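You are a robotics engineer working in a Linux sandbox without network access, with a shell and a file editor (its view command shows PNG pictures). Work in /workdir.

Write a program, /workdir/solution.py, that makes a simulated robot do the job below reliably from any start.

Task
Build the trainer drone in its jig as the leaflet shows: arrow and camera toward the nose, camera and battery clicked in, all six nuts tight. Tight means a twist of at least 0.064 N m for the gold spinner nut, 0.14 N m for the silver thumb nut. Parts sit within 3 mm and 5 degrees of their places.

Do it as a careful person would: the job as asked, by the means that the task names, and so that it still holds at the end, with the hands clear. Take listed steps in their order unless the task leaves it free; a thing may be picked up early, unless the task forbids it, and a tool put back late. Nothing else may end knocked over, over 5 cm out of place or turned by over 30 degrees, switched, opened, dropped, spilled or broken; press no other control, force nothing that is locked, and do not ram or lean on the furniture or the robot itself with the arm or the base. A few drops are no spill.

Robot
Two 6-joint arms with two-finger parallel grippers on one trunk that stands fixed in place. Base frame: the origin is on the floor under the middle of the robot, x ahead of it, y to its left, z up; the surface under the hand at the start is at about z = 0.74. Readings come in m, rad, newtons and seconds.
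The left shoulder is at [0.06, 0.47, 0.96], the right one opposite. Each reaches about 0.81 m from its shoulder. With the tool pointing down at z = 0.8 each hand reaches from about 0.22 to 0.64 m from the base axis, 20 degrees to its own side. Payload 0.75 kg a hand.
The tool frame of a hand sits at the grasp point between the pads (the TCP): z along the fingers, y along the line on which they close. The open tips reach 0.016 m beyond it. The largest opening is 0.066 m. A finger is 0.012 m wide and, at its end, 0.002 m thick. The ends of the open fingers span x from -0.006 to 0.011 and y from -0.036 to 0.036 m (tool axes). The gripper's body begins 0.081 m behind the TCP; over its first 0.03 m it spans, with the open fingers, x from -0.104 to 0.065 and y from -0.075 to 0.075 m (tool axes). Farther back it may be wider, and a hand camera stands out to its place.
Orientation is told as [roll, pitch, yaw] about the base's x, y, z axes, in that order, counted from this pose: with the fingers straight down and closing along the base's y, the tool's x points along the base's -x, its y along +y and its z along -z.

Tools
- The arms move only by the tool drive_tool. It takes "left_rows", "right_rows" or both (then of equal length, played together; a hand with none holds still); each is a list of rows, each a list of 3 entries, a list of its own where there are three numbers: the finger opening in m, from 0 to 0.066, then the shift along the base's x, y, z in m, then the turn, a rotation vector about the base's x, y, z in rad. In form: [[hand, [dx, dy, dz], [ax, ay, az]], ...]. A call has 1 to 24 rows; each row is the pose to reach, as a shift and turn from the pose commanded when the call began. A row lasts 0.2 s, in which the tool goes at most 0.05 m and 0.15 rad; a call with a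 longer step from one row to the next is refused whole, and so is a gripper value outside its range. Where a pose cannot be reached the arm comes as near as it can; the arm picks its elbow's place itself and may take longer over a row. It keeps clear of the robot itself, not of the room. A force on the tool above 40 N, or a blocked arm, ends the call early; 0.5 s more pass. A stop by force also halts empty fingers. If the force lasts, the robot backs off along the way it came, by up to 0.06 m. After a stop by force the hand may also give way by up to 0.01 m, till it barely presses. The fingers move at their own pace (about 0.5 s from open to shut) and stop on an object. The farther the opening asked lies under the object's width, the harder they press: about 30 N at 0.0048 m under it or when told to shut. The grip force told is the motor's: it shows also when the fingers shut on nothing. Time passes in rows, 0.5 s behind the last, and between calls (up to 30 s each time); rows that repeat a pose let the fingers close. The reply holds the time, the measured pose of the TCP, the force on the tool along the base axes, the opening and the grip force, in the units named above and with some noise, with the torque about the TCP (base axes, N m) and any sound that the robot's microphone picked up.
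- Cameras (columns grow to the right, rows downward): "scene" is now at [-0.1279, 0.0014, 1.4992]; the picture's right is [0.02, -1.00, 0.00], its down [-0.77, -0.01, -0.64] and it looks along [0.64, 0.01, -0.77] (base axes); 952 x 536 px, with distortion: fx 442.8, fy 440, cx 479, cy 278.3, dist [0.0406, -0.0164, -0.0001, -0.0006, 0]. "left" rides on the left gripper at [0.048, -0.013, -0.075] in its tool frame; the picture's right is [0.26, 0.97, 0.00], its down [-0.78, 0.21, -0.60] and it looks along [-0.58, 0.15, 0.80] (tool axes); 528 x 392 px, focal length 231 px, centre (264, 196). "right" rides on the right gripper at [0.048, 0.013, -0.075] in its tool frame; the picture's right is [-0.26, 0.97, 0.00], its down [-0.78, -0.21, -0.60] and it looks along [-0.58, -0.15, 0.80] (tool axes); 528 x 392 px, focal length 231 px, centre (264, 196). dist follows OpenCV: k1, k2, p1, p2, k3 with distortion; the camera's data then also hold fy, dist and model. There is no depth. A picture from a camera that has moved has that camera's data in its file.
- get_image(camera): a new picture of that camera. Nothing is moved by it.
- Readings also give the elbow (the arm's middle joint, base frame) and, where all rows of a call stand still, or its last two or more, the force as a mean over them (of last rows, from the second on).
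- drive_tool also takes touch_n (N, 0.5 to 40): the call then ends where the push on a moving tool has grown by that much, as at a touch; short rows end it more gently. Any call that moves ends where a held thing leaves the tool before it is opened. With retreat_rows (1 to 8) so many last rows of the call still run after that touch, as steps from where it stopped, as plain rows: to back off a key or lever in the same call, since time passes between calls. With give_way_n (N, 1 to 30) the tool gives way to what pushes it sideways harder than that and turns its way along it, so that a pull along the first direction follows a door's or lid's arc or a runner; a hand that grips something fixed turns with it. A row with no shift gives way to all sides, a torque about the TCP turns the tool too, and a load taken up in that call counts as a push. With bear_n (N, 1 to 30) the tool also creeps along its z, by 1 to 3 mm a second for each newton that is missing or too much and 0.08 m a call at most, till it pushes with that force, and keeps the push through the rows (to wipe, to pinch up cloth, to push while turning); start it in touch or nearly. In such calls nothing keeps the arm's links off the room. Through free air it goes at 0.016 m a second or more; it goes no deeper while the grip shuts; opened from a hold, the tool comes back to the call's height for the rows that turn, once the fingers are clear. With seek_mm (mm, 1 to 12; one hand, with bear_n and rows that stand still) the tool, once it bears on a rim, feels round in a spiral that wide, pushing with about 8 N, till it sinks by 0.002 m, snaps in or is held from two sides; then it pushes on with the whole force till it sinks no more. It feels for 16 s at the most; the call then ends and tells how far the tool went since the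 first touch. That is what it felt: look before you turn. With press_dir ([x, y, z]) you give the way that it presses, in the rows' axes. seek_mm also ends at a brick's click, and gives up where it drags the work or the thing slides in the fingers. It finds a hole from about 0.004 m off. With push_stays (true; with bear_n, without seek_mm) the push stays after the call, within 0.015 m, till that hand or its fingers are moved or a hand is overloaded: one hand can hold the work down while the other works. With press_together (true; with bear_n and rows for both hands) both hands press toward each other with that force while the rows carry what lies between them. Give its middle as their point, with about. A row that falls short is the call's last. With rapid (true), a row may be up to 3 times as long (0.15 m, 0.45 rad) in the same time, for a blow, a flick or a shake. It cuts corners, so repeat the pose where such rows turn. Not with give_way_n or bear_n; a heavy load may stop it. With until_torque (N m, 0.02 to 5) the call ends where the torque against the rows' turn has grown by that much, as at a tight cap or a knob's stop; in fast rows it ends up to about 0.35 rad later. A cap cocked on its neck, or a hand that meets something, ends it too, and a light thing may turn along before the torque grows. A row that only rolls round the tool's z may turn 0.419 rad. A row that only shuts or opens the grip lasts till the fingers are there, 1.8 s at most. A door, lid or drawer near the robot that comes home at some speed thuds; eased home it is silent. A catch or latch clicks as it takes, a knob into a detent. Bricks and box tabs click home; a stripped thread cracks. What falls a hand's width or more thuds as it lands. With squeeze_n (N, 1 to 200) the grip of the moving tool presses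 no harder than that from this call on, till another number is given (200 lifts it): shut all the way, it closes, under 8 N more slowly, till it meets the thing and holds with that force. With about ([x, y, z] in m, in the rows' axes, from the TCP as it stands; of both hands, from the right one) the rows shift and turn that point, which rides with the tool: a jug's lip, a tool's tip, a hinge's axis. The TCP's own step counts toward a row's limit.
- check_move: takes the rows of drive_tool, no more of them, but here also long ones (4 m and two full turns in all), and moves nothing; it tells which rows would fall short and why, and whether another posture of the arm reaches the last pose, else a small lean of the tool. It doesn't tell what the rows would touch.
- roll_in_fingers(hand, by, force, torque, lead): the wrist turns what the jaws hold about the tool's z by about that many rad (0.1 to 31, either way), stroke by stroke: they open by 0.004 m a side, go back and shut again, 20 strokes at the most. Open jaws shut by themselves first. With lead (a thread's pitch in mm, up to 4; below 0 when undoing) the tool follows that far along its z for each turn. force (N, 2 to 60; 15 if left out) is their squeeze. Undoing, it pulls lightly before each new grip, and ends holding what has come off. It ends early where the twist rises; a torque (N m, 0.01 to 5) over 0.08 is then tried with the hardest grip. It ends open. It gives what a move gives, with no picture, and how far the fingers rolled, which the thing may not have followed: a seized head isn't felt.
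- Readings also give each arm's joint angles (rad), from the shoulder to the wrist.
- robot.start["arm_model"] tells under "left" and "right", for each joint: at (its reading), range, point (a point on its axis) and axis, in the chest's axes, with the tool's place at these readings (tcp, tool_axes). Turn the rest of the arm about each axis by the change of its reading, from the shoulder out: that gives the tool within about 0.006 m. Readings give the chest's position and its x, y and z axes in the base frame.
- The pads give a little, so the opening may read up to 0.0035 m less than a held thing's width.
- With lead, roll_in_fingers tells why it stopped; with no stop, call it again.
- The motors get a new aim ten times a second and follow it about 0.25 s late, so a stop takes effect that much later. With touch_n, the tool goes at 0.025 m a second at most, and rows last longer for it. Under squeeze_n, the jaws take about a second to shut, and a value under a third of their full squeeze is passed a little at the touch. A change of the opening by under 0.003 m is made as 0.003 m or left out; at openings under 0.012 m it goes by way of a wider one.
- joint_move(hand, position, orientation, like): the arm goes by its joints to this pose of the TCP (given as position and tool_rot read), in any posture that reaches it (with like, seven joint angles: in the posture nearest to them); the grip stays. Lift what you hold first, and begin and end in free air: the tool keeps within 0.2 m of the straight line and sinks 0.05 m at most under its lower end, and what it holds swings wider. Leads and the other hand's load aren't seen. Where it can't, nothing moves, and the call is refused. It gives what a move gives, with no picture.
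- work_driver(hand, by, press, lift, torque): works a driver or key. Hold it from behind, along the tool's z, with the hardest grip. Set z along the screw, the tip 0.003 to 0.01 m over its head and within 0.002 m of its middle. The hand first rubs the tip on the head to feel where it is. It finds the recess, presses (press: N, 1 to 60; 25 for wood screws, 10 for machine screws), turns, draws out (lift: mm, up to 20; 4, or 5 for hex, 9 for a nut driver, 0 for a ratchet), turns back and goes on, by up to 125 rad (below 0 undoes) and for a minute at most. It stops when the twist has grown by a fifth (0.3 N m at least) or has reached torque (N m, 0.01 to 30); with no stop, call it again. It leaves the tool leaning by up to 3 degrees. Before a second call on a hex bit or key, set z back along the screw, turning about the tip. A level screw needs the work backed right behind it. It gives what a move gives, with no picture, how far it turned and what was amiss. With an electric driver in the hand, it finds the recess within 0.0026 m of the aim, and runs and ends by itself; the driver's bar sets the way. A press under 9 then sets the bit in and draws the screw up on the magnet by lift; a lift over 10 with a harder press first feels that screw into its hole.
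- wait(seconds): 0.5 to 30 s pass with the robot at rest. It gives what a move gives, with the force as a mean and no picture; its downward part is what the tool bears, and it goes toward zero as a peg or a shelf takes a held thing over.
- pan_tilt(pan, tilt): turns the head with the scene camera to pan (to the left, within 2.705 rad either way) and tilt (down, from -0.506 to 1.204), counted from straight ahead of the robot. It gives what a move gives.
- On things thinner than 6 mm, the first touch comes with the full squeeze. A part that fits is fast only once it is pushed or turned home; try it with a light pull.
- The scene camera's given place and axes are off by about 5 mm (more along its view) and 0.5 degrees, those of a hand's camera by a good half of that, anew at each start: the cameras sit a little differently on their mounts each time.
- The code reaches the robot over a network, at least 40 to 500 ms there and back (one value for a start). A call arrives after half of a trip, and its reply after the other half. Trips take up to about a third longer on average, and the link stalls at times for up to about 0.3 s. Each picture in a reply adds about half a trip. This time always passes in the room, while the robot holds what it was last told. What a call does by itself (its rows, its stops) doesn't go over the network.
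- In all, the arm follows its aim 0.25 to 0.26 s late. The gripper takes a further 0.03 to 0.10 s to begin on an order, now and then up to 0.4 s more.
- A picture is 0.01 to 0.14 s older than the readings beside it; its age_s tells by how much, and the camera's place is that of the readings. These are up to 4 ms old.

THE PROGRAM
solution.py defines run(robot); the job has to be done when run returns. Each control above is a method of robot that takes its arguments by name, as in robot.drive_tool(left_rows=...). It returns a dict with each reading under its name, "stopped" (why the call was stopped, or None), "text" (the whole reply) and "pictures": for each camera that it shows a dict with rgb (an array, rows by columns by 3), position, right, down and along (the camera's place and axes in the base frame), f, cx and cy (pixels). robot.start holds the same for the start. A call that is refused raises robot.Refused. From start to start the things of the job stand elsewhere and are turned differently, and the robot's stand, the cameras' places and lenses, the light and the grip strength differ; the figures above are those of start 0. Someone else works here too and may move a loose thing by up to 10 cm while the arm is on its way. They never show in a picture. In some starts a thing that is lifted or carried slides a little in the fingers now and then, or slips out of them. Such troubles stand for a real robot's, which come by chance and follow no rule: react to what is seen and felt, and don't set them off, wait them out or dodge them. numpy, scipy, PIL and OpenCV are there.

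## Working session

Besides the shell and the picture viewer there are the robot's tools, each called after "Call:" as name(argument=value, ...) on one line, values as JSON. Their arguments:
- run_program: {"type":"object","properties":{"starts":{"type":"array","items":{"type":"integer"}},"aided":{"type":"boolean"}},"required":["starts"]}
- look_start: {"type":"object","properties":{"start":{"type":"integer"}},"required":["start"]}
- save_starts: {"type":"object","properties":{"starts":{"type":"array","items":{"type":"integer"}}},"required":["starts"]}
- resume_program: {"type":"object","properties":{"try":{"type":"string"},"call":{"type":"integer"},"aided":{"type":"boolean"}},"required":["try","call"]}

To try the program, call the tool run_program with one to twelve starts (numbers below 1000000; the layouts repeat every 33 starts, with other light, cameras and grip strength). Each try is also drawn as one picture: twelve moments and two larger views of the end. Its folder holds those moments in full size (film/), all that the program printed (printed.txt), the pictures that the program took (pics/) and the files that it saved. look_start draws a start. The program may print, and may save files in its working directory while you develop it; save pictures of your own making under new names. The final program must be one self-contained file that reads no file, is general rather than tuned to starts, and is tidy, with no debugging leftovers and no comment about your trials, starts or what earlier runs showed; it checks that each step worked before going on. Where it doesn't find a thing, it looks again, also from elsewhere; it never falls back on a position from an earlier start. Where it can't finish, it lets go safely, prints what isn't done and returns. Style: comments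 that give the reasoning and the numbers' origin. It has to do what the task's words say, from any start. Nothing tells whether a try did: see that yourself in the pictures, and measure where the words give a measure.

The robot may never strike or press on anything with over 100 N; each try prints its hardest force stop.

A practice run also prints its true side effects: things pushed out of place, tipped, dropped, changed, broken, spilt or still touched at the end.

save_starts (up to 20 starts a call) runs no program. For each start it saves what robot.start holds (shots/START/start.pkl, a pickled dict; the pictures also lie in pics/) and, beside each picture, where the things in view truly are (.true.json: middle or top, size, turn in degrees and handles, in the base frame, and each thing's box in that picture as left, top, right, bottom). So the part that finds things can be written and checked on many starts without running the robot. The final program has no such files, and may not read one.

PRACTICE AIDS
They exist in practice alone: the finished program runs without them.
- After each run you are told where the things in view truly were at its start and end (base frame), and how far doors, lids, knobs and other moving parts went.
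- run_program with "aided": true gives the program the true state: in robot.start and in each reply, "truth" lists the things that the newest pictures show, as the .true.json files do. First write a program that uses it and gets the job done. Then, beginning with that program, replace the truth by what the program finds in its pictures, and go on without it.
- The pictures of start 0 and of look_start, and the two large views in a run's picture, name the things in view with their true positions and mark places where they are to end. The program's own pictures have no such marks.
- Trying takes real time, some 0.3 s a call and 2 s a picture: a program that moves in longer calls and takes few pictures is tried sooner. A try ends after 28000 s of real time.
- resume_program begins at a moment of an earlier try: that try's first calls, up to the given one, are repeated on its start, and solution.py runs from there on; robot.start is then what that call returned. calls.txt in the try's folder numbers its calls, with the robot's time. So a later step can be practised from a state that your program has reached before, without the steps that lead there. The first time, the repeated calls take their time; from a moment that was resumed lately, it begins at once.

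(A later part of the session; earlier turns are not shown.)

```bash
cd /workdir/dev; cat plan.py; cat x3.py dlog.py
```

```text
from bench import *
#--
HOVER = 0.05
# The jig is screwed to the bench this far behind its front edge. Before that edge stands the robot's own deck.
BENCH_FRONT = 0.243
OWN_DECK = Shape([box(0, 195, -800, 800, 700, 840, BLACK)]), np.eye(4)


def skin(low, high, spacing):
    """Points all over the sides and the first end of a four-sided loft."""
    low, high = np.array(low, float), np.array(high, float)
    u, v, w = (np.linspace(0, 1, int(length / spacing) + 2) for length in (
        norm(high[1] - high[0]), norm(high[3] - high[0]), norm(high[0] - low[0])))
    u, v, w = (x.reshape(-1, 1) for x in np.meshgrid(u, v, w))
    c = low[:, None] * (1 - w) + high[:, None] * w
    points = (c[0] * (1 - u) + c[1] * u) * (1 - v) + (c[3] * (1 - u) + c[2] * u) * v
    return points[((u % 1 == 0) | (v % 1 == 0) | (w == 0)).ravel()] * MM


def hand_points():
    """Points on the hand in the tool's frame, and with which finger each moves (1, -1, or 0 for none).

    The blocks are the rail, the unused camera, the wrist and the hand's camera, each grown by 3 mm.
    """
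    rings = [[(x0, y0, z), (x1, y0, z), (x1, y1, z), (x0, y1, z)] for z, x0, x1, y0, y1 in FINGER_SECTIONS]
    finger = np.vstack([skin(a, b, spacing) for a, b, spacing in zip(rings, rings[1:], (4.5, 7, 9, 10))])
    blocks = np.vstack([skin(*([(x0, -y, z), (x1, -y, z), (x1, y, z), (x0, y, z)] for z in (z0, z1)), spacing)
                        for x0, x1, y, z0, z1, spacing in ((-40, 28, 78, -72, -108, 9), (-107, -52, 24, -78, -133, 9),
                                                           (-38, 38, 33, -108, -200, 20), (34, 62, 26, -61, -89, 9))])
    sides = np.r_[np.ones(len(finger)), -np.ones(len(finger)), np.zeros(len(blocks))]
    return np.vstack([finger, finger * (1, -1, 1), blocks]).astype(np.float32), sides.astype(np.float32)


HAND, FINGER_SIDE = hand_points()
CORNERS = np.unique((HAND @ np.array([(x, y, z) for x in (-2, -1, -0.3, 0.3, 1, 2) for y in (-0.3, 0.3) for z in (1,)]).T).argmax(0))


def hand_at(tools, openings, some=slice(None)):
    """The hand's points for a stack of tool poses."""
    tools = np.asarray(tools, np.float32)
    spread = np.multiply.outer(np.broadcast_to(openings, len(tools)) / 2, FINGER_SIDE[some]).astype(np.float32)
    return HAND[some] @ tools[:, :3, :3].transpose(0, 2, 1) + tools[:, None, :3, 3] + spread[..., None] * tools[:, None, :3, 1]


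class Room:
    """A map of how high things stand on the bench, in cells of 1 mm. Hands come and go from above."""

    CORNER, CELLS = np.array([0.1, -0.8]), np.array([950, 1600])

    def __init__(self, bodies):
        self.maps = {0: np.full(self.CELLS, TABLE, np.float32)}
        for shape, T in bodies + [OWN_DECK]:
            for (low, high, _, _), normals, offsets in zip(shape.solids, shape.normals, shape.offsets):
                corners = apply(T, np.vstack([low, high]))
                cells = np.rint((corners[:, :2] - self.CORNER) / MM).astype(np.int32)
                (i0, j0), (i1, j1) = np.clip([cells.min(0), cells.max(0) + 1], 0, self.CELLS)
                if i0 == i1 or j0 == j1:
                    continue
                inside = np.zeros((i1 - i0, j1 - j0), np.uint8)
                cv2.fillConvexPoly(inside, cv2.convexHull((cells - (i0, j0))[:, ::-1].astype(np.int32)), 1)
                x, y = np.ogrid[i0:i1, j0:j1]
                x, y, top = x * MM + self.CORNER[0] - T[0, 3], y * MM + self.CORNER[1] - T[1, 3], corners[:, 2].max()
                for n, offset in zip(normals @ T[:3, :3].T, offsets):
                    if n[2] > 0.2:
                        top = np.minimum(top, T[2, 3] + (offset - n[0] * x - n[1] * y) / n[2])
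                patch = self.maps[0][i0:i1, j0:j1]
                np.maximum(patch, top * inside, out=patch)

    def headroom(self, points, margin):
        """The least height of each set of points above all that lies within margin (mm) of them."""
        if margin not in self.maps:
            self.maps[margin] = cv2.dilate(self.maps[0], cv2.getStructuringElement(cv2.MORPH_ELLIPSE, (2 * margin + 1,) * 2))
        i, j = (np.clip((points[..., k] - np.float32(self.CORNER[k] - MM / 2)) * np.float32(1 / MM), 0, self.CELLS[k] - 1)
                .astype(np.int32) for k in (0, 1))
        return (points[..., 2] - self.maps[margin][i, j]).min(-1)


def square_grips(kind):
    """The tool's poses in a part's frame, turned round each hold's closing axis as far as the part leaves room."""
    rows = []
    for centre, axis, width, cost in kind.holds:
        ahead = -UP if abs(axis[2]) < 0.5 else np.array([1.0, 0, 0])
        for angle in np.radians(np.arange(-180, 180, 6)):
            z = rot(axis * angle) @ ahead
            R = np.column_stack([np.cross(axis, z), axis, z])
            if any((lie @ z)[2] < -0.45 for lie in kind.rests + kind.falls if abs(lie[2] @ axis) < 0.5) or z[2] < -0.45:
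                rows.append((pose(R, centre - R @ PAD), centre, width, cost))
    T, _, width, _ = (np.array(column) for column in zip(*rows))
    free = np.ones(len(T), bool)
    for first in range(0, len(T), 100):
        points = hand_at(T[first:first + 100], width[first:first + 100] + 6 * MM)
        for ball, normals, offsets in zip(kind.shape.balls, kind.shape.normals, kind.shape.offsets):
            grip, point = np.nonzero(((points - ball[:3].astype(np.float32)) ** 2).sum(-1) < (ball[3] + MM) ** 2)
            free[first + grip[(points[grip, point] @ normals.T - offsets).max(1) < 0.3 * MM]] = False
    return [row for row, ok in zip(rows, free) if ok]


def hub_grips(kind):
    """A propeller's blades leave no room for a fingertip's whole width, and a sloping blade twists out of a grip.

    So the tool leans, and the low corners of its tips pinch the hub: one on the low side of a blade's root, the
    other in the gap opposite. They stand 3.5 mm over the hub's foot, where the first lies on the blade.
    """
    s, rows = 1 if kind is BLUE_PROP else -1, []
    for blade in (0, 120, 240):
        for aside, cost in ((13, 0.3), (21, 0.0), (28, 0.3)):
            toward = s * rot_z(math.radians(blade - s * aside))[:, 1]
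            for lean in np.radians(np.arange(12, 47, 4)):
                z, edge = -toward * math.sin(lean) - UP * math.cos(lean), toward * math.cos(lean) - UP * math.sin(lean)
                for x in (edge, -edge):
                    R = np.column_stack([x, np.cross(z, x), z])
                    pad = (3.5 * UP - 5.3 * edge - 3 * z) * MM
                    rows.append((pose(R, pad - R @ PAD), 5 * MM * UP, 12.6 * MM, cost + 3 * max(0, 0.35 - lean, lean - 0.62)))
    return rows


def blade_grips(kind):
    """Where the hub is shut in, a blade is pinched edge to edge, far out where it slopes least, to move it clear."""
    s, rows = 1 if kind is BLUE_PROP else -1, []
    for blade in np.radians((0, 120, 240)):
        for lean in np.radians(np.arange(0, 45, 4)):
            for facing in (0, math.pi):
                R = rot_z(blade) @ rot_x(0.1 * s) @ rot_y(-lean) @ DOWN @ rot_z(facing)
                pad = rot_z(blade) @ (46, s, 2.5 + 3 * math.cos(lean) + 5 * math.sin(lean)) * MM
                rows.append((pose(R, pad - R @ PAD), rot_z(blade) @ (46, s, 4.5) * MM, 16.5 * MM, ROUGH + 1))
    return rows


class Grips:
    """All ways to hold a kind: the tool's pose in the part's frame, the point between the pads, the width, a cost."""

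    def __init__(self, kind):
        rows = hub_grips(kind) + blade_grips(kind) if kind in PROPS else square_grips(kind)
        self.T, self.centre, self.width, self.cost = (np.array(column) for column in zip(*rows))

    def like(self, grip):
        """Which grips are much the same as one of them."""
        return (norm(self.centre - self.centre[grip]) < 5 * MM) & (norm(self.T[:, :3, 1:3] - self.T[grip, :3, 1:3]).max(1) < 0.25)


GRIPS = {}


def grips_of(kind):
    if kind not in GRIPS:
        GRIPS[kind] = Grips(kind)
    return GRIPS[kind]


def strain(hand, tools):
    """A cost for how near each pose takes the arm to its limits; infinite beyond them."""
    q = hand.joints_for(tools)
    slack = np.minimum(q - LOWEST, HIGHEST - q) / (0.2, 0.08, 0.35, 0.3, 0.3, 0.15)
    return np.where(reachable(q), (np.maximum(0, 1 - slack) ** 2).sum(-1), np.inf)


def ease(hand, kind, T, exact=False):
    """The cost of each grip on a part at pose T, the things round it aside.

    Where the place has to be exact, it also counts how flat the camera looks at it, and whether the camera shows
    the points that have to fit.
    """
    grips = grips_of(kind)
    tools = T @ grips.T
    cost = np.full(len(tools), np.inf)
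    k = np.flatnonzero((tools[:, 2, 2] < -0.5) & (abs(tools[:, 2, 1]) < 0.6) & ((grips.cost < ROUGH) | (not exact)))
    k = k[hand_at(tools[k], grips.width[k], CORNERS)[..., 2].min(1, initial=9) > TABLE - 0.5 * MM]
    tools = tools[k]
    above = tools + np.outer(np.r_[UP, 0], [0, 0, 0, max(HOVER, exact * (kind.entry + 0.015))])
    flat = 1 - unit(tools[:, :3, :3] @ (hand.mount[:3, 3] - PAD))[:, 2]
    cost[k] = (grips.cost[k] / 2 + (2.0 if exact else 1.3) * np.maximum(strain(hand, tools), strain(hand, above))
               + 1.5 * (1 + tools[:, 2, 2]) + (1.5 if exact else 0.5) * flat)
    if exact:
        seen = ((kind.marks - grips.T[k, None, :3, 3]) @ grips.T[k, :3, :3] - hand.mount[:3, 3]) @ hand.mount[:3, :3]
        u, v = (seen[..., axis] / np.maximum(seen[..., 2], MM) * 231 for axis in (0, 1))
        # The shut fingers fill the picture from 35 px above its middle down, but for the gap between them.
        hidden = (abs(u) > 250) | (v < -185) | ((v > -35 + 0.3 * abs(u)) & (abs(u) > 20))
        cost[k] += 1.2 * hidden.mean(1)
    return cost


def crowding(room, tools, width):
    """A cost for how near the hand, its fingers open by 4 mm a side or shut, comes to things; infinite if it touches."""
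    cost = np.zeros(len(tools))
    for first in range(0, len(tools), 100):
        k = slice(first, first + 100)
        points = np.hstack([hand_at(tools[k], width[k] + 8 * MM), hand_at(tools[k], width[k], slice(0, 2 * (FINGER_SIDE > 0).sum(), 2))])
        cost[k] = sum(price * (room.headroom(points, margin) < -0.5 * MM) for margin, price in ((3, 1.0), (6, 0.4), (10, 0.15)))
        cost[k][room.headroom(points, 1) < -0.5 * MM] = np.inf
    return cost


def cheapest(kind, cost, places, batch=60, most=900):
    """The grip that costs least once the crowding at some places, each a room and the part's pose in it, is added."""
    grips, best, pick = grips_of(kind), np.inf, None
    order = np.argsort(cost)[:most]
    order = order[np.isfinite(cost[order])]
    for first in range(0, len(order), batch):
        k = order[first:first + batch]
        total = cost[k]
        for room, T in places:
            k, total = k[total < best], total[total < best]
            total = total + crowding(room, T @ grips.T[k], grips.width[k])
        if len(k) and total.min() < best:
            best, pick = total.min(), k[total.argmin()]
    return best, pick


class Move:
    """One carry: a hand takes a part with a grip and sets it down at a pose."""

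    def __init__(self, cost, hand, grip, goal, final):
        self.cost, self.hand, self.grip, self.goal, self.final = cost, hand, grip, goal, final


def direct(hands, part, seats, room, penalty):
    """The best way to take a part straight to one of its seats."""
    moves = []
    for hand in hands:
        take = ease(hand, part.kind, part.T) + penalty
        for seat in seats:
            cost, grip = cheapest(part.kind, take + ease(hand, part.kind, seat, True), [(room, part.T), (room, seat)])
            moves.append(Move(cost, hand, grip, seat, True))
    return min(moves, key=lambda move: move.cost)


def resting_places(kind, room, jig, turns, count=10):
    """Free spots of the bench, spread out and as near as may be to where both hands reach, each with a cost."""
    spots = np.stack(np.meshgrid(np.arange(0.26, 0.62, 0.01), np.arange(-0.45, 0.451, 0.01)), -1).reshape(-1, 2)
    far = np.max([norm(spots - shoulder[:2]) for shoulder in SHOULDER.values()], 0)
    # What slips out of the fingers near the bench's edge may end on the floor.
    risk = 1.5 * np.maximum(0, 1 - (spots[:, 0] - jig[0, 3] + BENCH_FRONT) / 0.13) ** 2
    outline = np.vstack([kind.shape.a[::len(kind.shape.a) // 40 + 1], kind.shape.core])
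    places = []
    for R in turns:
        lying = np.array([kind.resting(rot_z(yaw) @ R) for yaw in np.radians(np.arange(0, 360, 30 if kind.fold < 2 else 15))])
        free, roomy = np.zeros((2, len(spots), len(lying)), bool)
        for k, T in enumerate(lying):
            points = (apply(T, outline) * (1, 1, 0) + np.pad(spots, ((0, 0), (0, 1)), constant_values=TABLE)[:, None])
            feet = apply(T, kind.shape.a)
            front = spots[:, 0] + feet[feet[:, 2] < TABLE + 0.5 * MM, 0].min()
            free[:, k] = (room.headroom(points, 6) > -0.5 * MM) & (front > jig[0, 3] - BENCH_FRONT + 0.025)
            roomy[:, k] = room.headroom(points, 20) > -0.5 * MM
        worth = np.where(free.any(1), 0.3 * free.mean(1) + 0.2 * (free & roomy).mean(1) - 3 * far - risk, -np.inf)
        for _ in range(count):
            i = worth.argmax()
            places += [(shifted(T, (*spots[i], 0)), risk[i] + 0.3 * ~ok) for T, ok in zip(lying[free[i]], roomy[i][free[i]])]
            worth[norm(spots - spots[i]) < 0.055] = -np.inf
    return places


# A stop on the way costs time and adds a chance of dropping the part.
STOP = 1.5


def by_relay(hands, part, seats, room, later, jig, penalty):
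    """The best first carry of a way that sets the part down, where the later room is free, and takes it up anew."""
    kind, grips = part.kind, grips_of(part.kind)

    def costs(hand, T, exact):
        cost = ease(hand, kind, T, exact)
        k = np.flatnonzero(np.isfinite(cost))
        cost[k] += crowding(room, T @ grips.T[k], grips.width[k])
        return cost

    # Tables of costs by place, hand and grip.
    take = np.array([costs(hand, part.T, False) + penalty for hand in hands])
    give = np.array([np.min([costs(hand, seat, True) for seat in seats], 0) for hand in hands])
    fallen = all((part.T[2, :3] * R[2]).sum() < 0.7 for R in kind.rests) and kind.fold
    places = resting_places(kind, later, jig, kind.rests + kind.falls * bool(fallen))
    best = Move(np.inf, None, None, None, False)
    if not places:
        return best
    here = np.array([[ease(hand, kind, T) for hand in hands] for T, _ in places], np.float32)
    tight, finish = np.array([cost for _, cost in places]), give
    # What it costs to finish from each grip, with up to two more stops: to turn a part over, or to change hands.
    for _ in range(2):
        onward = (here + finish).min((1, 2)) + tight + STOP
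        finish = np.minimum(give, (here + onward[:, None, None]).min(0))
    bounds = (here + take).min((1, 2)) + (here + finish).min((1, 2)) + tight
    for k in np.argsort(bounds):
        if bounds[k] >= best.cost - 0.1:
            break
        T = places[k][0]
        onward = min(cheapest(kind, cost, [(later, T)], most=120)[0] for cost in here[k] + finish) + tight[k]
        for hand, cost in zip(hands, here[k] + take):
            cost, grip = cheapest(kind, cost, [(later, T)], most=120)
            if cost + onward < best.cost:
                best = Move(cost + onward, hand, grip, T, False)
    return best


def next_move(hands, part, seats, room, jig, penalty):
    straight = direct(hands, part, seats, room, penalty)
    if straight.cost < 3.0:
        return straight
    stop = by_relay(hands, part, seats, room, room, jig, penalty)
    return straight if straight.cost < stop.cost + STOP else stop


def seats_in(jig):
    """The leaflet's steps in their order, each a kind and where it goes. The jig's x runs to the tail."""
    def at(x, y, z, degrees=0):
        return jig @ pose(rot_z(math.radians(degrees)), np.array([x, y, z]) * MM)

    arms, clamp = DECK + PLATE, DECK + PLATE + BAR
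    tray, prop = clamp + TUBE, arms + MOTOR
    motors = {d: MOTOR_X * rot_z(math.radians(d))[:2, 0] for d in (45, -45, 135, -135)}
    return ([(BOTTOM, at(0, 0, DECK))]
            + [(GREY_ARM if abs(d) < 90 else RED_ARM, at(0, 0, arms, d)) for d in motors]
            + [(CLAMP_PLATE, at(0, 0, clamp)), (CAMERA, at(SOCKET_X, 0, arms)), (BOARD, at(0, 0, clamp + 2)), (TRAY, at(0, 0, tray))]
            + [(THUMB_NUT, at(x, 0, tray + PLATE)) for x in (STUD_X, -STUD_X)] + [(BATTERY, at(0, 0, tray + PLATE))]
            + [(BLUE_PROP if d in (45, -135) else WHITE_PROP, at(*xy, prop)) for d, xy in motors.items()]
            + [(SPINNER, at(*xy, prop + HUB)) for xy in motors.values()])


def alike(kind, seat):
    """All poses in which a part does as well as in a seat. A propeller or a nut may be turned anyhow."""
    count = kind.fold if kind.fold in (1, 2) else 24
    return [seat @ pose(rot_z(2 * math.pi * k / count)) for k in range(count)]
from build import *
import build
import dlog,traceback,contextlib,time,os
np.set_printoptions(precision=4,suppress=True,linewidth=200)
def limit(troubles=6,done=99,wall=1e9):
    n=[0];t0=time.time()
    def stop(b,tag):
        n[0]+=tag=='trouble'
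        return n[0]>=troubles or time.time()-t0>wall*60 or (tag=='step' and b.done>=done)
    return stop
def run(robot,resume=None,stop=None,then=None,**patch):
    t0=time.time();dlog.S.on=True;dlog.S.stop=stop;robot=dlog.Proxy(robot)
    with contextlib.redirect_stdout(open('out.txt','w')):
        try:
            if resume:
                b=dlog.restore('/workdir/runs/'+resume,robot)
                for k in('last_seen','penalty'): b.__dict__.setdefault(k,{})
                for h in b.hands:
                    for k,v in dict(doubt=2.,held_width=None,expected=None).items(): h.__dict__.setdefault(k,v)
                b.__dict__.update(patch);b.__dict__.setdefault('last_carried',None)
                for h in b.hands: h.__dict__.setdefault('clicked',False)
                for i,p in enumerate(b.built):
                    if p.step is None: p.step=i
            else:
                b=Builder(robot);b.persist(b.set_up);b.persist(b.survey)
                log('missing',[k.name for k in KIT if b.missing(k)])
            then(b) if then else b.build(getattr(b,'done',0))
            b.withdraw();log('FINISHED',b.undone())
        except dlog.Done: pass
        except Exception: print(traceback.format_exc())
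        import resource;log('END rss',resource.getrusage(0).ru_maxrss//1024,'cpu',time.process_time(),'clock',dlog.S.clock,'wall',time.time()-t0)
"""development only: logging, overlay pictures, checkpoints"""
import numpy as np,pickle,sys,time,math
class S: t0=time.time();calls=0;n=0;on=False;truth={};clock=0;pics=True;stop=None
def show(T):
    from geo import turn_of
    return '['+' '.join(f'{x*1e3:.1f}' for x in T[:3,3])+' | '+' '.join(f'{math.degrees(x):.1f}' for x in turn_of(T))+']'
def log(*a):
    if S.on: print(f'{S.calls:4d}',*[f'{x:.2f}' if isinstance(x,float) else np.round(x,3) if isinstance(x,np.ndarray) else x for x in a],flush=True)
def note(tag,view,bodies,others=[]):
    if not(S.on and S.pics): return
    S.n+=1;import copy
    v=dict(rgb=view.rgb,white=view.white,T=view.T,f=view.f,centre=view.centre,size=view.size)
    import os;os.makedirs('notes',exist_ok=True)
    from parts import KIT,JIG,RACK,PEG_BOARD,LEAFLET
    names={id(k.shape):k.name for k in list(KIT)+[JIG,RACK,PEG_BOARD,LEAFLET]}
    enc=lambda L:[(names.get(id(s)) or s.solids,T) for s,T in L]
    pickle.dump((v,enc(bodies),enc(others)),open(f'notes/{S.calls:04d}_{S.n:04d}_{tag.replace(" ","-")}.pkl','wb'))
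class P(pickle.Pickler):
    def persistent_id(s,o):
        if type(o).__name__=='Kind': return ('kind',o.name)
        if type(o).__name__=='Proxy': return ('robot',0)
class U(pickle.Unpickler):
    def persistent_load(s,p):
        from parts import KIT,JIG,RACK,PEG_BOARD,LEAFLET
        return s.robot if p[0]=='robot' else {k.name:k for k in list(KIT)+[JIG,RACK,PEG_BOARD,LEAFLET]}[p[1]]
class Done(BaseException): pass
def mark(b,tag):
    if not S.on: return
    import os;os.makedirs('marks',exist_ok=True)
    P(open(f'marks/{S.calls}.pkl','wb')).dump(b);log('MARK',tag,f'clock {S.clock:.0f} cpu {time.process_time():.0f} wall {time.time()-S.t0:.0f} step {getattr(b,"done",-1)}')
    if S.stop and S.stop(b,tag): raise Done
def restore(path,robot):
    u=U(open(path,'rb'));u.robot=robot;S.calls=int(path.split('/')[-1][:-4]);return u.load()
class Proxy:
    def __init__(s,r): s.r=r;s.start=r.start;s.Refused=r.Refused;s.f=open('replies.txt','w')
    def __getattr__(s,name):
        def call(**k):
            S.calls+=1
            try: o=getattr(s.r,name)(**k)
            except s.r.Refused as e: log('REFUSED',name,e);raise
            S.clock=o.get('clock',S.clock)
            if o.get('truth'):
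                S.truth=o['truth']
                with open('truth.txt','a') as f: f.write(f'{S.calls} '+'; '.join(f"{t['name']} {t.get('centre')} z{t.get('foot_top_z')} y{t.get('yaw')} t{t.get('tilt')}" for t in S.truth)+'\n')
            if name!='get_image': s.f.write(f'--- {S.calls} {name} { {a:b for a,b in k.items() if "rows" not in a} }\n{o["text"]}\n');s.f.flush()
            if o.get('stopped'): log('STOP',name,o['stopped'])
            for l in o['text'].split('\n'):
                if 'heard' in l: log('SOUND',l)
            return o
        return call
def truth(name,seat,near=.06):
    t=sorted([t for t in S.truth if name in t['name']],key=lambda t:math.dist(t['centre'][:2],seat[:2,3]))
    return t and math.dist(t[0]['centre'][:2],seat[:2,3])<near and (t[0]['centre'][:2],t[0]['foot_top_z'][0],t[0]['yaw'],t[0]['tilt']) or ''
```

```bash
cd /workdir/dev; cat parts.py bench.py
```

```text
from view import *
#--
# The kit as measured in the cameras' pictures, in mm. Each part's z runs up from its underside as it sits in the
# drone, and x runs to the tail (for a motor arm: out to the motor).
TABLE = 0.74
STUD_X, MOTOR_X, SOCKET_X = 52.0, 123.5, -74.5
DECK, PLATE, BAR, TUBE, MOTOR, HUB = 24.0, 2.5, 5.0, 31.0, 25.0, 7.0
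STUD_TOP, SHAFT_TOP = 54.0, 41.0


def hole(x, y, z0, z1, r, paint=BLACK):
    """A bore, drawn as a plug that just shows at both ends."""
    return rod(x, y, z0 - 0.02, z1 + 0.02, r, paint, sides=12)


def fence(x, y, long_x, long_y, thick, z0, z1, bevel, paint):
    """Four walls round a pocket of half sizes x and y."""
    half = [wall(x, x + thick, long_x, z0, z1, bevel, paint)] + spun([wall(y, y + thick, long_y, z0, z1, bevel, paint)], 90)
    return half + spun(half, 180)


def jig_solids():
    def tab(inner, half, mid, degrees):
        return spun([wall(inner, inner + 3.8, half, DECK, DECK + 6, 2, ORANGE, mid)], degrees)

    solids = [box(-112, 112, -112, 112, 0, 8, BEIGE), box(-92.4, 68.3, -32.4, 32.4, 8, DECK, GREY)]
    solids += tab(64.6, 14, 0, 0) + tab(88.2, 14, 0, 180)
    for s in (-1, 1):
        solids += [rod(-83.1, s * 83.1, 8, DECK + PLATE, 12.5, RED), rod(83.1, s * 83.1, 8, DECK + PLATE, 12.5, SLATE)]
        solids += tab(28.45, 7.8, s * 67.7, s * 90) + tab(28.45, 7.8, -s * 52.9, s * 90)
    return solids


def bottom_solids():
    solids = [box(-88, 64, -28, 28, 0, PLATE, CARBON)]
    solids += [rod(x, 0, PLATE, STUD_TOP, 2.4, STEEL, sides=12) for x in (-STUD_X, STUD_X)]
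    for degrees in (45, 135, 225, 315):
        solids += spun([rod(r, 0, PLATE, 7.0, 2.0, STEEL, sides=8) for r in (17.1, 31.1)], degrees)
    return solids + moved(fence(9.4, 11.5, 8.9, 8.4, 2.8, PLATE, 8.0, 1.0, YELLOW), pose(None, (SOCKET_X * MM, 0, 0)))


def arm_solids(sleeve, ring):
    motor = [rod(0, 0, 0, BAR, 15.1, CARBON), rod(0, 0, BAR, 6.5, 15.2, ring), rod(0, 0, 6.5, 22, 13.45, BLACK),
             rod(0, 0, 22, 24.3, 13.25, ring), rod(0, 0, 24.3, 24.32, 11.2, COPPER), rod(0, 0, 24.3, MOTOR, 5.5, SILVER, sides=12),
             rod(0, 0, MOTOR, 39.5, 2.4, STEEL, sides=12), rod(0, 0, 39.5, SHAFT_TOP, 2.4, STEEL, 1.2, 12)]
    motor += [spoke for degrees in (0, 60, 120) for spoke in spun([box(-11, 11, -1.27, 1.27, 24.3, 24.35, SILVER)], degrees)]
    return ([box(10.5, MOTOR_X - 8, -6.9, 6.9, 0, BAR, CARBON), box(52.8, 97.2, -6.4, 6.4, BAR, 11.4, sleeve)]
            + [hole(x, 0, 0, BAR, 2.3, UNKNOWN) for x in (17.1, 31.1)]
            + [box(x - 1.4, x + 1.4, -7.1, 7.1, 0, 11.7, SLATE) for x in (60, 89.9)] + moved(motor, pose(None, (MOTOR_X * MM, 0, 0))))


def clamp_solids():
    solids = [box(-61, 61, -24, 24, 0, 2, CLAMP)]
    for s in (-1, 1):
        solids += [rod(s * STUD_X, 0, 2, TUBE, 5.7, RED), hole(s * STUD_X, 0, 0, TUBE, 2.8)]
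        solids += [rod(s * 15.25, y, 2, 11.5, 1.2, STEEL, sides=6) for y in (-15.25, 15.25)]
    return solids


def camera_solids():
    lens = moved([rod(0, 0, 8.7, 17.8, 6.7, BLACK)], pose(rot_y(-math.pi / 2), (0, 0, 16.4 * MM)))
    screws = moved([hole(0, 0, -10.6, 10.6, 1.7, UNKNOWN)], pose(rot_x(math.pi / 2), (0, 0, 16.4 * MM)))
    return [box(-8.7, 8.7, -10.6, 10.6, 0, 26.7, YELLOW)] + lens + screws


def board_solids():
    solids = [box(-18.55, 18.55, -18.55, 18.55, 2.9, 14.4, GREEN), box(-8.4, 8.4, -8.4, 8.4, 14.4, 15.7, BLACK),
              box(12.3, 18.6, -4, 4, 14.4, 16.2, WHITE), box(0.4, 7.6, -2.35, 2.35, 15.7, 15.75, WHITE),
              prism([(-8.6, 0), (0.4, -6.3), (0.4, 6.3)], 15.7, 15.75, WHITE)]
    for s in (-1, 1):
        solids.append(box(-6, 6, s * 12, s * 18, 14.4, 16.4, CREAM))
        for y in (-15.25, 15.25):
            solids += [rod(s * 15.25, y, 0, 16.3, 3.7, BLUE, sides=12), hole(s * 15.25, y, 0, 16.3, 1.5)]
    return solids


def tray_solids():
    return ([box(-63, 63, -22, 22, 0, PLATE, CARBON), box(-4.2, 4.2, -6.1, 6.1, PLATE, PLATE + 0.3, YELLOW)]
            + [hole(x, 0, 0, PLATE, 3.0, UNKNOWN) for x in (-STUD_X, STUD_X)]
            + fence(36.5, 18, 14.4, 20, 3.1, PLATE, 10, 1.1, TEAL))


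def battery_solids():
    return [box(-35.3, 35.3, -17, 17, 0, 31.3, GREY), box(-27.8, 27.8, -12.7, 12.7, 31, 32, ORANGE),
            box(-30, 30, -17.5, 17.5, 9.6, 24.7, ORANGE)]


def thumb_solids():
    return [rod(0, 0, 0, 3, 6, SILVER), rod(0, 0, 3, 13, 9.6, SILVER), hole(0, 0, 0, 13, 2.5)]


def spinner_solids():
    profile = [(0, 6.9), (10, 6.9), (13.4, 5.9), (18.4, 3.0), (19.8, 0.8)]
    return ([rod(0, 0, z0, z1, r0, GOLD, r1, 16) for (z0, r0), (z1, r1) in zip(profile, profile[1:])]
            + [hole(0, 0, 0, 1, 2.5)])


def propeller_solids(paint, hand):
    # Sections of a blade: its radius, then y and z of the low edge and of the high edge.
    sections = [(6, -4.2, 1.9, 4.5, 6.1), (14, -5.9, 1.3, 7.9, 6.6), (24, -8.1, 1.4, 11.3, 6.7),
                (34, -8.0, 2.1, 11.4, 6.7), (46, -7.1, 3.1, 8.8, 6.0), (56, -5.8, 4.0, 4.9, 5.6), (63.5, -2.0, 4.8, -1.3, 4.8)]
    blade = []
    for (x0, a0, za0, b0, zb0), (x1, a1, za1, b1, zb1) in zip(sections, sections[1:]):
        ring = np.array([(x0, a0, za0), (x1, a1, za1), (x1, b1, zb1), (x0, b0, zb0)])[::hand] * (1, hand, 1)
        blade.append(loft(ring - (0, 0, 0.3), ring + (0, 0, 0.3), paint))
    return [rod(0, 0, 0, HUB, 6.3, paint), hole(0, 0, 0, HUB, 2.55, UNKNOWN)] + blade + spun(blade, 120) + spun(blade, 240)


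def rack_solids():
    half = [box(28, 40, -121, 121, 0, 10, WOOD), box(-28, 28, 112, 121, 0, 6, WOOD)]
    return half + spun(half, 180)


def peg_board_solids():
    return [box(-84, 84, -84, 84, 0, 6, WOOD)] + [peg for x in (-67, 67) for y in (-67, 67) for peg in (
        rod(x, y, 6, 20, 4.5, WOOD, sides=12), rod(x, y, 20, 25, 2, STEEL, sides=6))]


def leaflet_solids():
    """An A3 sheet on a board that leans back."""
    low, high = ([(x, -210, z), (x + 3, -210, z), (x + 3, 210, z), (x, 210, z)] for x, z in ((0, 0), (142, 265)))
    return [loft(low, high, PAPER)]


UPRIGHT = [np.eye(3)]
ON_SIDE = [rot_x(math.pi / 2), rot_x(-math.pi / 2)]
ON_END = [rot_y(math.pi / 2), rot_y(-math.pi / 2)]
UPTURNED = [rot_x(math.pi)]


def across(axis, x, y, z, width, cost=0.0):
    """A place to grip: the fingers close on a point along an axis of the part (0, 1, 2)."""
    return [(np.array([x, y, z]) * MM, np.eye(3)[axis] * s, width * MM, cost) for s in (-1, 1)]


def round_about(x, z, width, cost=0.0, ways=24):
    """Places to grip an upright cylinder, from all sides."""
    return [(np.array([x, 0, z]) * MM, rot_z(2 * math.pi * k / ways)[0], width * MM, cost) for k in range(ways)]


# A hold that costs this much or more is too uncertain for fitting a part, but will do to bring it nearer.
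ROUGH = 2.0


def askew(holds, degrees, width):
    """The same holds with the fingers turned about the part's z, where the reach allows no square grip."""
    return [(centre, rot_z(math.radians(degrees) * s) @ axis, width * MM, ROUGH + degrees / 45)
            for centre, axis, _, _ in holds for s in (-1, 1)]


BOARD_HOLDS = across(1, 0, 0, 8.5, 37.1) + across(0, 0, 0, 8.5, 37.1, 0.1)
BOARD_HOLDS += askew(BOARD_HOLDS, 15, 43) + askew(BOARD_HOLDS, 30, 50) + askew(BOARD_HOLDS[:2], 45, 50.5)
TRAY_HOLDS = [hold for x in (-13, 0, 13) for z in (4.0, 6.5) for hold in across(1, x, 0, z, 44, abs(x) / 100 + z / 40)]
TRAY_HOLDS += askew(across(1, -6, 0, 6.5, 44) + across(1, 6, 0, 6.5, 44), 25, 56)
ARM_HOLDS = (across(1, 62, 0, 6.5, 13.9) + across(1, 84, 0, 6.5, 13.9, 0.1) + round_about(MOTOR_X, 15, 27, 1.4))


class Kind:
    """A sort of part.

    key: the paint by which it is spotted. fold: how often it repeats round its z (0: it is round).
    rests: how it usually lies; falls: how else it may lie after a fall. slants: it may lie on other things.
    sure: the share of its outline that a true sighting shows at the least. holds: where it can be gripped.
    """

    def __init__(self, name, solids, key, fold=1, rests=UPRIGHT, falls=(), slants=False, sure=0.54, holds=()):
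        self.name, self.shape, self.key, self.fold, self.slants = name, Shape(solids), key, fold, slants
        self.rests, self.falls, self.sure, self.holds = list(rests), list(falls), sure, holds
        if fold != 1:
            self.shape.middle[:2] = 0
            self.shape.radius = norm(np.vstack([self.shape.a, self.shape.b]) - self.shape.middle).max()

    def resting(self, R, xy=(0, 0)):
        """Its pose when it lies on the table, turned by R, with its middle over xy."""
        corners = np.vstack([self.shape.a, self.shape.b]) @ R.T
        return pose(R, (*(xy - (R @ self.shape.middle)[:2]), TABLE - corners[:, 2].min()))

    def levelled(self, T):
        """The nearest pose to T in which it lies flat in one of its ways, and by how much T is tilted from that."""
        ups = [T[:3, :3] @ R[2] for R in self.rests + self.falls]
        if not self.fold:
            ups = [T[:3, 2], unit(UP - T[2, 2] * T[:3, 2])]
        up = max(ups, key=lambda up: up[2])
        tilt = math.acos(min(1.0, up[2]))
        return turned(T, rot(unit(np.cross(up, UP)) * tilt), apply(T, self.shape.middle)), tilt


JIG = Kind('jig', jig_solids(), RED)
RACK = Kind('rack', rack_solids(), WOOD, 2, sure=0.44)
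PEG_BOARD = Kind('peg board', peg_board_solids(), WOOD, 4, sure=0.48)
LEAFLET = Kind('leaflet', leaflet_solids(), PAPER)
BOTTOM = Kind('bottom plate', bottom_solids(), YELLOW, falls=ON_SIDE, slants=True, sure=0.5,
              holds=round_about(-STUD_X, 36, 4.8) + round_about(STUD_X, 36, 4.8, 0.2))
RED_ARM = Kind('red motor arm', arm_solids(RED, CRIMSON), RED, falls=ON_SIDE, sure=0.45, holds=ARM_HOLDS)
GREY_ARM = Kind('grey motor arm', arm_solids(SLATE, SILVER), SLATE, falls=ON_SIDE, holds=ARM_HOLDS)
CLAMP_PLATE = Kind('clamp plate', clamp_solids(), RED, 2, falls=ON_SIDE, slants=True,
                   holds=round_about(-STUD_X, 18, 11.4) + round_about(STUD_X, 18, 11.4))
CAMERA = Kind('camera', camera_solids(), YELLOW, rests=ON_SIDE + UPRIGHT, falls=ON_END + UPTURNED,
              holds=across(1, 0, 0, 17, 21.2) + across(0, -4.55, 0, 16.4, 26.5, 0.3) + across(2, 0, 0, 13.35, 26.7))
BOARD = Kind('autopilot board', board_solids(), BLUE, falls=ON_SIDE + ON_END + UPTURNED, holds=BOARD_HOLDS)
TRAY = Kind('battery plate', tray_solids(), TEAL, 2, falls=UPTURNED, slants=True, holds=TRAY_HOLDS)
THUMB_NUT = Kind('thumb nut', thumb_solids(), SILVER, 0, falls=ON_SIDE[:1], sure=0.62,
                 holds=round_about(0, 8, 19.6) + round_about(0, 11, 19.6, 0.6))
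BATTERY = Kind('battery', battery_solids(), ORANGE, 2, falls=ON_SIDE[:1] + UPTURNED,
               holds=[hold for x in (-15, 0, 15) for hold in across(1, x, 0, 19, 34.5, abs(x) / 40)] + across(2, 0, 0, 16, 32))
BLUE_PROP = Kind('blue propeller', propeller_solids(BLUE, 1), BLUE, 3, slants=True, sure=0.65)
WHITE_PROP = Kind('white propeller', propeller_solids(WHITE, -1), WHITE, 3, slants=True, sure=0.68)
SPINNER = Kind('spinner nut', spinner_solids(), GOLD, 0, rests=ON_SIDE[:1] + UPRIGHT, sure=0.55,
               holds=round_about(0, 6.5, 13.8))
# In the order in which they are looked for: a large or vivid part explains away what might pass for a plainer one.
KIT = {BOTTOM: 1, CLAMP_PLATE: 1, TRAY: 1, BLUE_PROP: 2, WHITE_PROP: 2, BATTERY: 1, RED_ARM: 2, GREY_ARM: 2,
       BOARD: 1, CAMERA: 1, SPINNER: 4, THUMB_NUT: 2}
PROPS, ARMS, CLICKING = (BLUE_PROP, WHITE_PROP), (RED_ARM, GREY_ARM), (CAMERA, BATTERY)
# A propeller spins freely on its shaft, so a hand has to keep off all of its disc.
DISC = Shape([rod(0, 0, 0, 6.7, 64, UNKNOWN)])
# How far above its seat a nut stands when it is slid on and its thread is about to take.
THREAD = {THUMB_NUT: 5.5 * MM, SPINNER: 5.0 * MM}
# How each kind goes in: the part that locates it (None: the nearest motor), how far above its seat (a nut: above its
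# thread) it first meets pins or walls, under what height it is surely past their ends, the points on it that meet
# them, and the height at which those show (mm).
STUDS = [(-STUD_X, 0), (STUD_X, 0)]
for kinds, host, entry, inside, mates, top in (
        ([JIG], None, 0, 0, [(0, 0)], 0), ([BOTTOM], JIG, 6, 3, [(-88, 0), (64, 0)], PLATE), (ARMS, BOTTOM, 4.5, 2.3, [(17.1, 0), (31.1, 0)], BAR),
        ([CLAMP_PLATE], BOTTOM, 46, 42, STUDS, TUBE), ([CAMERA], BOTTOM, 5.5, 3.5, [(0, 0)], 26.7),
        ([BOARD], CLAMP_PLATE, 9.5, 5.5, [(15.25, 15.25), (-15.25, -15.25)], 16.3), ([TRAY], BOTTOM, 15, 11, STUDS, PLATE),
        ([THUMB_NUT], BOTTOM, 6.5, 2.8, [(0, 0)], 13), ([BATTERY], TRAY, 7.5, 5, [(0, 0)], 32),
        (PROPS, None, 16, 11.5, [(0, 0)], HUB), ([SPINNER], None, 4.0, 1.3, [(0, 0)], 19.8)):
    for kind in kinds:
        kind.host, kind.entry, kind.inside = host, entry * MM, inside * MM
        kind.mates = np.array([(x, y, 0) for x, y in mates]) * MM
        kind.marks = kind.mates + top * MM * UP
from calib import *
#--


class Part:
    """A thing at pose T. Once built in, it has the number of its step."""

    inspected, step, tight, free_twists, draws = False, None, False, [], 0

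    def __init__(self, kind, T, match=1.0):
        self.kind, self.T, self.match = kind, T, match

    @property
    def body(self):
        return self.kind.shape, self.T

    @property
    def middle(self):
        return apply(self.T, self.kind.shape.middle)

    @property
    def foot(self):
        """How high its lowest corner is above the table."""
        return apply(self.T, np.vstack([self.kind.shape.a, self.kind.shape.b]))[:, 2].min() - TABLE

    def painted(self, views):
        """How well the colours seen all over it suit its paints, each paint counting alike."""
        scores = []
        for view in views:
            uv = view.pixels(apply(self.T, self.kind.shape.core))
            grid = np.stack(np.meshgrid(*(np.linspace(a, b, 50) for a, b in zip(uv.min(0), uv.max(0)))), -1)
            paints = view.cast([self.body], grid.reshape(-1, 2))[3]
            suit, shown = likeness(view.colours(grid).reshape(-1, 3), paints), view.shows(grid).ravel()
            scores += [suit[shown & (paints == paint)].mean() for paint in set(paints[shown]) - {UNKNOWN}]
        return np.mean(scores or [0])

    def sunk_in(self, other, depth):
        """The share of this part that lies deeper than depth in another."""
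        if norm(self.middle - other.middle) > self.kind.shape.radius + other.kind.shape.radius:
            return 0.0
        return (other.kind.shape.distance(apply(inv(other.T) @ self.T, self.kind.shape.core)) < -depth).mean()

    def clashes(self, other):
        """Whether two sightings take up the same room, so that one of them is false."""
        if other.kind not in KIT or self.kind not in KIT:
            return self.sunk_in(other, 1.5 * MM) > 0.4
        twins = self.kind is other.kind and norm(self.middle - other.middle) < 0.3 * self.kind.shape.radius
        return twins or max(self.sunk_in(other, -1.5 * MM), other.sunk_in(self, -1.5 * MM)) > 0.3


def nearby(parts, point, radius):
    return [part.body for part in parts if norm(part.middle - point) < radius + part.kind.shape.radius]


def best_views(views, kind, T, count):
    """The views that show most of a part, and largest."""
    points, middle = apply(T, kind.shape.core), apply(T, kind.shape.middle)
    worth = np.array([v.shows(v.pixels(points)).mean() ** 2 * v.f / norm(v.eye - middle) for v in views])
    return [views[i] for i in np.argsort(-worth)[:count] if worth[i] > 0.35 * worth.max()]


def slid(T, kind, view, lift):
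    """A pose moved along a view's line of sight, so that it lies higher by lift and looks much the same."""
    ray = view.eye - apply(T, kind.shape.middle)
    return shifted(T, ray * lift / ray[2])


def leeway(kind, raised=False):
    """How far a lying part may be from a guess: flat on the table, unless it may lie on other things."""
    return np.array([0.01, 0.01, 0.008, 0.12, 0.12, 0.2]) if kind.slants or raised else FLAT


def agreement(views, kind, T, others):
    """How well a pose matches in each view, allowing for the millimetre or two by which the views disagree."""
    fits = [fit([view], kind.shape, T, others, [0.0015] * 3 + [0.02] * 3, (3, 2), 150) for view in views]
    return sum(match * length for _, match, length in fits) / max(1e-6, sum(length for _, _, length in fits))


def look_for(kind, views, turns, near, span, others, lifts=(0,)):
    """The best fit of a kind that lies within span of a sighting, and higher than that by one of the lifts."""
    views = best_views(views, kind, near, 3)
    middle = apply(near, kind.shape.middle)
    patch = views[0].cropped(middle, span + 1.2 * kind.shape.radius) if views else None
    if patch is None:
        return Part(kind, near, 0.0)
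    finder, sd = Finder(patch), leeway(kind, len(lifts) > 1)
    lift = middle[2] - apply(kind.resting(near[:3, :3]), kind.shape.middle)[2]
    guesses = [guess for R in turns for guess in finder.guesses(kind, R, middle[:2], span + 0.8 * kind.shape.radius, 4, lift)]
    guesses = [near] + [T for _, T in sorted(guesses, key=lambda guess: -guess[0])
                        if norm(apply(T, kind.shape.middle) - middle) < 1.5 * span + 0.3 * kind.shape.radius][:4]
    fits = sorted((fit(views[:1], kind.shape, T, others, sd, (5, 2), 150) for T in guesses), key=lambda x: -x[1])
    found = []
    for T, match, _ in fits[:3]:
        if match > 0.85 * fits[0][1] and all(gap(T, part.T)[1] > 0.3 for part in found):
            T = max((fit(views, kind.shape, slid(T, kind, views[0], dz), others, sd, (6, 3), 100) for dz in lifts),
                    key=lambda x: x[1])[0]
            found.append(Part(kind, T, agreement(views, kind, T, others)))
    return max(found, key=lambda part: part.match, default=Part(kind, near, 0.0))


def recognise(kind, wanted, finder, views, turns, centre, span, known, aloft):
    """Spots parts of a kind in one picture, checks them in the others, and returns the best that are new.

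    aloft: they may have fallen onto the drone.
    """
    parts = [part for part in known if part.kind in KIT]
    fixtures = [part for part in known if part.kind not in KIT]
    apart = 0.5 if kind.shape.radius > 0.05 else 9
    guesses = sorted((guess for R in turns for guess in finder.guesses(kind, R, centre, span, 4 * wanted + 2, apart=apart)),
                     key=lambda guess: -guess[0])
    sightings = []
    for _, T in guesses[:4 * wanted + 4]:
        T, match, _ = fit([finder.view], kind.shape, T, nearby(parts, T[:3, 3], 0.1), leeway(kind), (4, 2), 150)
        if match > 0.3 and not any(Part(kind, T).clashes(other) for other in parts):
            sightings.append(Part(kind, T, match))
    tried, checked, found = [], [], []
    for seen in sorted(sightings, key=lambda part: -part.match):
        sure = sum(part.match > kind.sure + 0.05 for part in checked) >= wanted
        if sure or len(tried) > 2 * wanted or any(seen.clashes(other) for other in tried + checked):
            continue
        beside = any(seen.sunk_in(other, -0.01) > 0 for other in fixtures)
        lifts = np.arange(0, 0.07 if aloft else 0.025 if kind.slants else 0.01 if beside else MM, 0.0075)
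        part = look_for(kind, views, turns, seen.T, 0.015, nearby(parts, seen.middle, 0.1), lifts)
        tried.append(seen)
        rivals = [other for other in checked if part.clashes(other)]
        if (part.foot > -(8 if kind.slants else 4) * MM and all(part.match > other.match for other in rivals)
                and not any(part.clashes(other) for other in known)):
            checked = [other for other in checked if other not in rivals] + [part]
    return sorted((part for part in checked if part.match > kind.sure), key=lambda part: -part.match)[:wanted]


def scene_view(robot):
    picture = robot.get_image(camera='scene')['pictures']['scene']
    return View(picture, table_colour(View(picture, 1.0)))


def spot(kind, view, centre, span, sd):
    """The best fit of a large thing in one picture."""
    fits = [fit([view], kind.shape, T, [], sd, (12, 6, 3, 2)) for _, T in Finder(view).guesses(kind, UPRIGHT[0], centre, span, 5)]
    T, match, _ = max(fits, key=lambda x: x[1], default=(None, 0, 0))
    return Part(kind, T, match) if match > kind.sure else None


class Bench:
    """What is known of the things on the bench."""

    def __init__(self, robot):
        self.robot, self.hands = robot, [Hand(robot, side) for side in SHOULDER]
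        self.fixtures, self.loose, self.built = [], [], []
        self.last_seen, self.penalty, self.last_carried = {}, {}, None

    @property
    def things(self):
        return self.fixtures + self.built + self.loose

    def missing(self, kind):
        return KIT.get(kind, 1) - sum(part.kind is kind for part in self.things)

    def set_up(self):
        """Finds the jig and the leaflet, and calibrates both arms and the scene camera on the jig."""
        for hand in self.hands:
            hand.jump(park(hand))
        for pan, tilt in ((0, 0.9), (0.15, 1.0), (-0.15, 0.8)):
            self.robot.pan_tilt(pan=pan, tilt=tilt)
            scene = scene_view(self.robot)
            seen = spot(JIG, scene, (0.45, 0), (0.3, 0.45), FLAT)
            if seen:
                break
        else:
            raise Trouble('the jig is not to be seen')
        self.jig, _ = calibrate(self.hands, seen.T)
        self.scene_error = self.jig @ inv(seen.T)
        scene.T = self.scene_error @ scene.T
        leaflet = spot(LEAFLET, scene, (0.8, 0), (0.25, 0.6), [0.03, 0.03, 0.003, 0.01, 0.03, 0.1])
        self.fixtures = [Part(JIG, self.jig)] + [leaflet] * bool(leaflet)

    def sweep(self, hand, stagger=0.0):
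        """Pictures from 0.27 m of all of the bench that a hand reaches."""
        s, shots = MIRROR[hand.side], []
        hand.opening = WIDEST
        for x, y in [(x, 0.36) for x in np.arange(0.27, 0.73, 0.09)] + [(0.66, 0.05), (0.38, 0.05), (0.28, 0.05)]:
            q = outlook(hand, np.array([x + stagger, -s * (y + stagger), TABLE]), 0.27, tool_turn(0.2 * s, 0), (264, 70), TABLE + 0.14)
            if q is not None:
                hand.follow(hand.swing(q))
                shots.append(hand.look())
        hand.follow(hand.swing(park(hand)))
        return shots

    def take_stock(self, kinds, pictures, shots, centre, span, aloft=False):
        """Looks through pictures for the missing parts of some kinds, as they usually lie and then as if fallen."""
        for fallen in (False, True):
            for picture in pictures:
                finder = None
                for kind in kinds:
                    turns = kind.falls if fallen else kind.rests
                    if self.missing(kind) > 0 and turns:
                        finder = finder or Finder(picture)
                        finder.explained = picture.mask([p.body for p in self.things if p.kind in KIT or p.kind is LEAFLET])
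                        found = recognise(kind, self.missing(kind), finder, shots, turns, centre, span, self.things, aloft)
                        (self.loose if kind in KIT else self.fixtures).extend(found)

    def survey(self, stagger=0.0):
        shots = [shot for hand in self.hands for shot in self.sweep(hand, stagger)]
        scene = scene_view(self.robot)
        scene.T = self.scene_error @ scene.T
        self.take_stock(list(KIT) + [RACK, PEG_BOARD], [scene] + shots, shots, (0.52, 0), (0.32, 0.72))
```

```bash
cd /workdir; ls runs | tail -12; cat tmp/f.sh; cat tmp/nv.py; grep -n "" runs/040*102*/out.txt | awk -F: '{print $2}' | awk '$1>=1405 && $1<=1430' | cut -c1-200 | head -60
```

```text
036_start0
037_start0
038_start0
039_start0
040_start101
040_start102
040_start103
040_start104
040_start105
040_start106
040_start107
040_start108
awk -v a=$2 -v b=$3 '$1>=a && $1<=b' /workdir/runs/$1*/out.txt | grep -v "${4:-refit\|settle\|STOP\|MARK\|frame \[\|host \[\|  stroke \|  flat\|grasp miss}" | cut -c1-${5:-140}
"""nv.py run cols size(auto crop px or scale) patterns... -> tmp/m.png"""
import sys;sys.path.insert(0,'/workdir/dev')
from dbg import *;from parts import *
K={k.name:k.shape for k in list(KIT)+[JIG,RACK,PEG_BOARD,LEAFLET]}
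def loadnote(f):
    d,B,O=pickle.load(open(f,'rb'));v=View.__new__(View);v.__dict__.update(d);v.covered=np.zeros(v.rgb.shape[:2],np.uint8)
    dec=lambda L:[(K[s] if isinstance(s,str) else Shape(s),T) for s,T in L]
    return v,dec(B),dec(O)
if __name__=='__main__':
    run=glob.glob(f'/workdir/runs/{sys.argv[1]}*')[0];sc=float(sys.argv[3]);ims=[]
    for pat in sys.argv[4:]:
        if '-' in pat and pat.replace('-','').isdigit():
            a,b=map(int,pat.split('-'));F=[f for f in sorted(glob.glob(run+'/notes/*')) if a<=int(f.split('/')[-1][:4])<=b]
        else: F=sorted(glob.glob(f'{run}/notes/*{pat}*'))
        for f in F:
            v,B,O=loadnote(f);n=f.split('/')[-1][:-4];crop=None
            if sc>20 and B:
                uv=v.pixels(apply(B[0][1],np.vstack([B[0][0].a,B[0][0].b])));c=np.r_[np.maximum(uv.min(0)-30,0),np.minimum(uv.max(0)+30,v.size)].astype(int)
                if min(c[2]-c[0],c[3]-c[1])>10: crop=c
            ims.append(draw(v,B,sc,crop,O,n[:4]+n[9:]))
    mont(ims,'/workdir/tmp/m.png',int(sys.argv[2]));print(len(ims))
1405 refit [-1.1 -0.9 -0.2 | -0.0 0.1 0.0] 0.63 141.00 0.63 0.64
1407 refit [-1.1 -0.6 0.2 | 0.1 -0.4 0.0] 0.59 249.90 0.57 0.64
1407   settle [1.785 1.036 1.838]
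1408   settle [1.901 1.099 1.62 ]
1409 grasp miss [-2.3 -1.4 -0.3 | 0.5 -0.1 -0.1]
1410 closed 12.50 of 13.80 [-1.5 -0.7 -0.6 | 0.4 -0.1 -0.1]
1412 in hand [-0.5 0.1 -0.2 | 0.0 -0.0 0.3] 0.24 12.50
1412    slid [-2.0 0.0 -0.8 | -0.1 2.0 -0.4] 0.44
1412    slid [-0.6 -0.8 2.8 | 2.2 13.2 -1.8] 0.56
1412 MARK held clock 3699 cpu 323 wall 2148 step 17
1415 in hand [-0.6 0.2 0.4 | 0.0 0.0 0.2] 0.53 12.20
1415    slid [-0.6 0.3 0.3 | 0.1 2.3 0.2] 0.53
1415 frame [0.3 -0.3 -1.4 | -0.2 0.3 -0.1] 0.33 2445.96
1415 host [0.0 -0.1 -0.0 | 0.0 0.0 -0.5] 0.48 48.86
1417 in hand [-0.6 0.2 -0.3 | 0.0 0.1 0.0] 0.50 12.20
1417    slid [-0.7 0.2 -0.3 | 0.0 2.7 -0.4] 0.54
1417 frame [0.3 -0.4 -1.6 | -0.2 0.3 -0.2] 0.36 2194.61
1417 host [0.1 0.0 -0.0 | 0.0 0.0 -0.4] 0.52 38.38
1418 peck 0 [0. 0.] [0.  1.1 0.7]
1419 in hand [0.3 0.1 -0.1 | -0.0 0.1 -0.1] 0.53 12.20
1419 frame [0.3 -0.2 -1.1 | -0.2 0.1 -0.1] 0.37 2130.63
1419 host [-0.8 -0.1 0.0 | 0.0 -0.0 -0.6] 0.58 59.06
1419 seen [1.2 0.7 0.4]
1419 MARK engaged clock 3715 cpu 324 wall 2155 step 17
1419 down [0.3 -1.4 0.4 | -0.2 -0.2 0.1]
1421 stroke right 96.00 lean -36.00
1424 frame [-0.8 0.0 0.7 | 0.1 -0.8 -0.1] 0.31 1370.67
1424 nut 4.48 -> [-1.0 -3.8 4.5 | 0.1 -0.1 105.0] 0.09 
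1424 TROUBLE the spinner nut is not where it should be 
1424 MARK trouble clock 3729 cpu 324 wall 2159 step 17
```

```bash
cd /workdir; python tmp/nv.py 040_start102 4 330 1405-1424
```

```text
10
```

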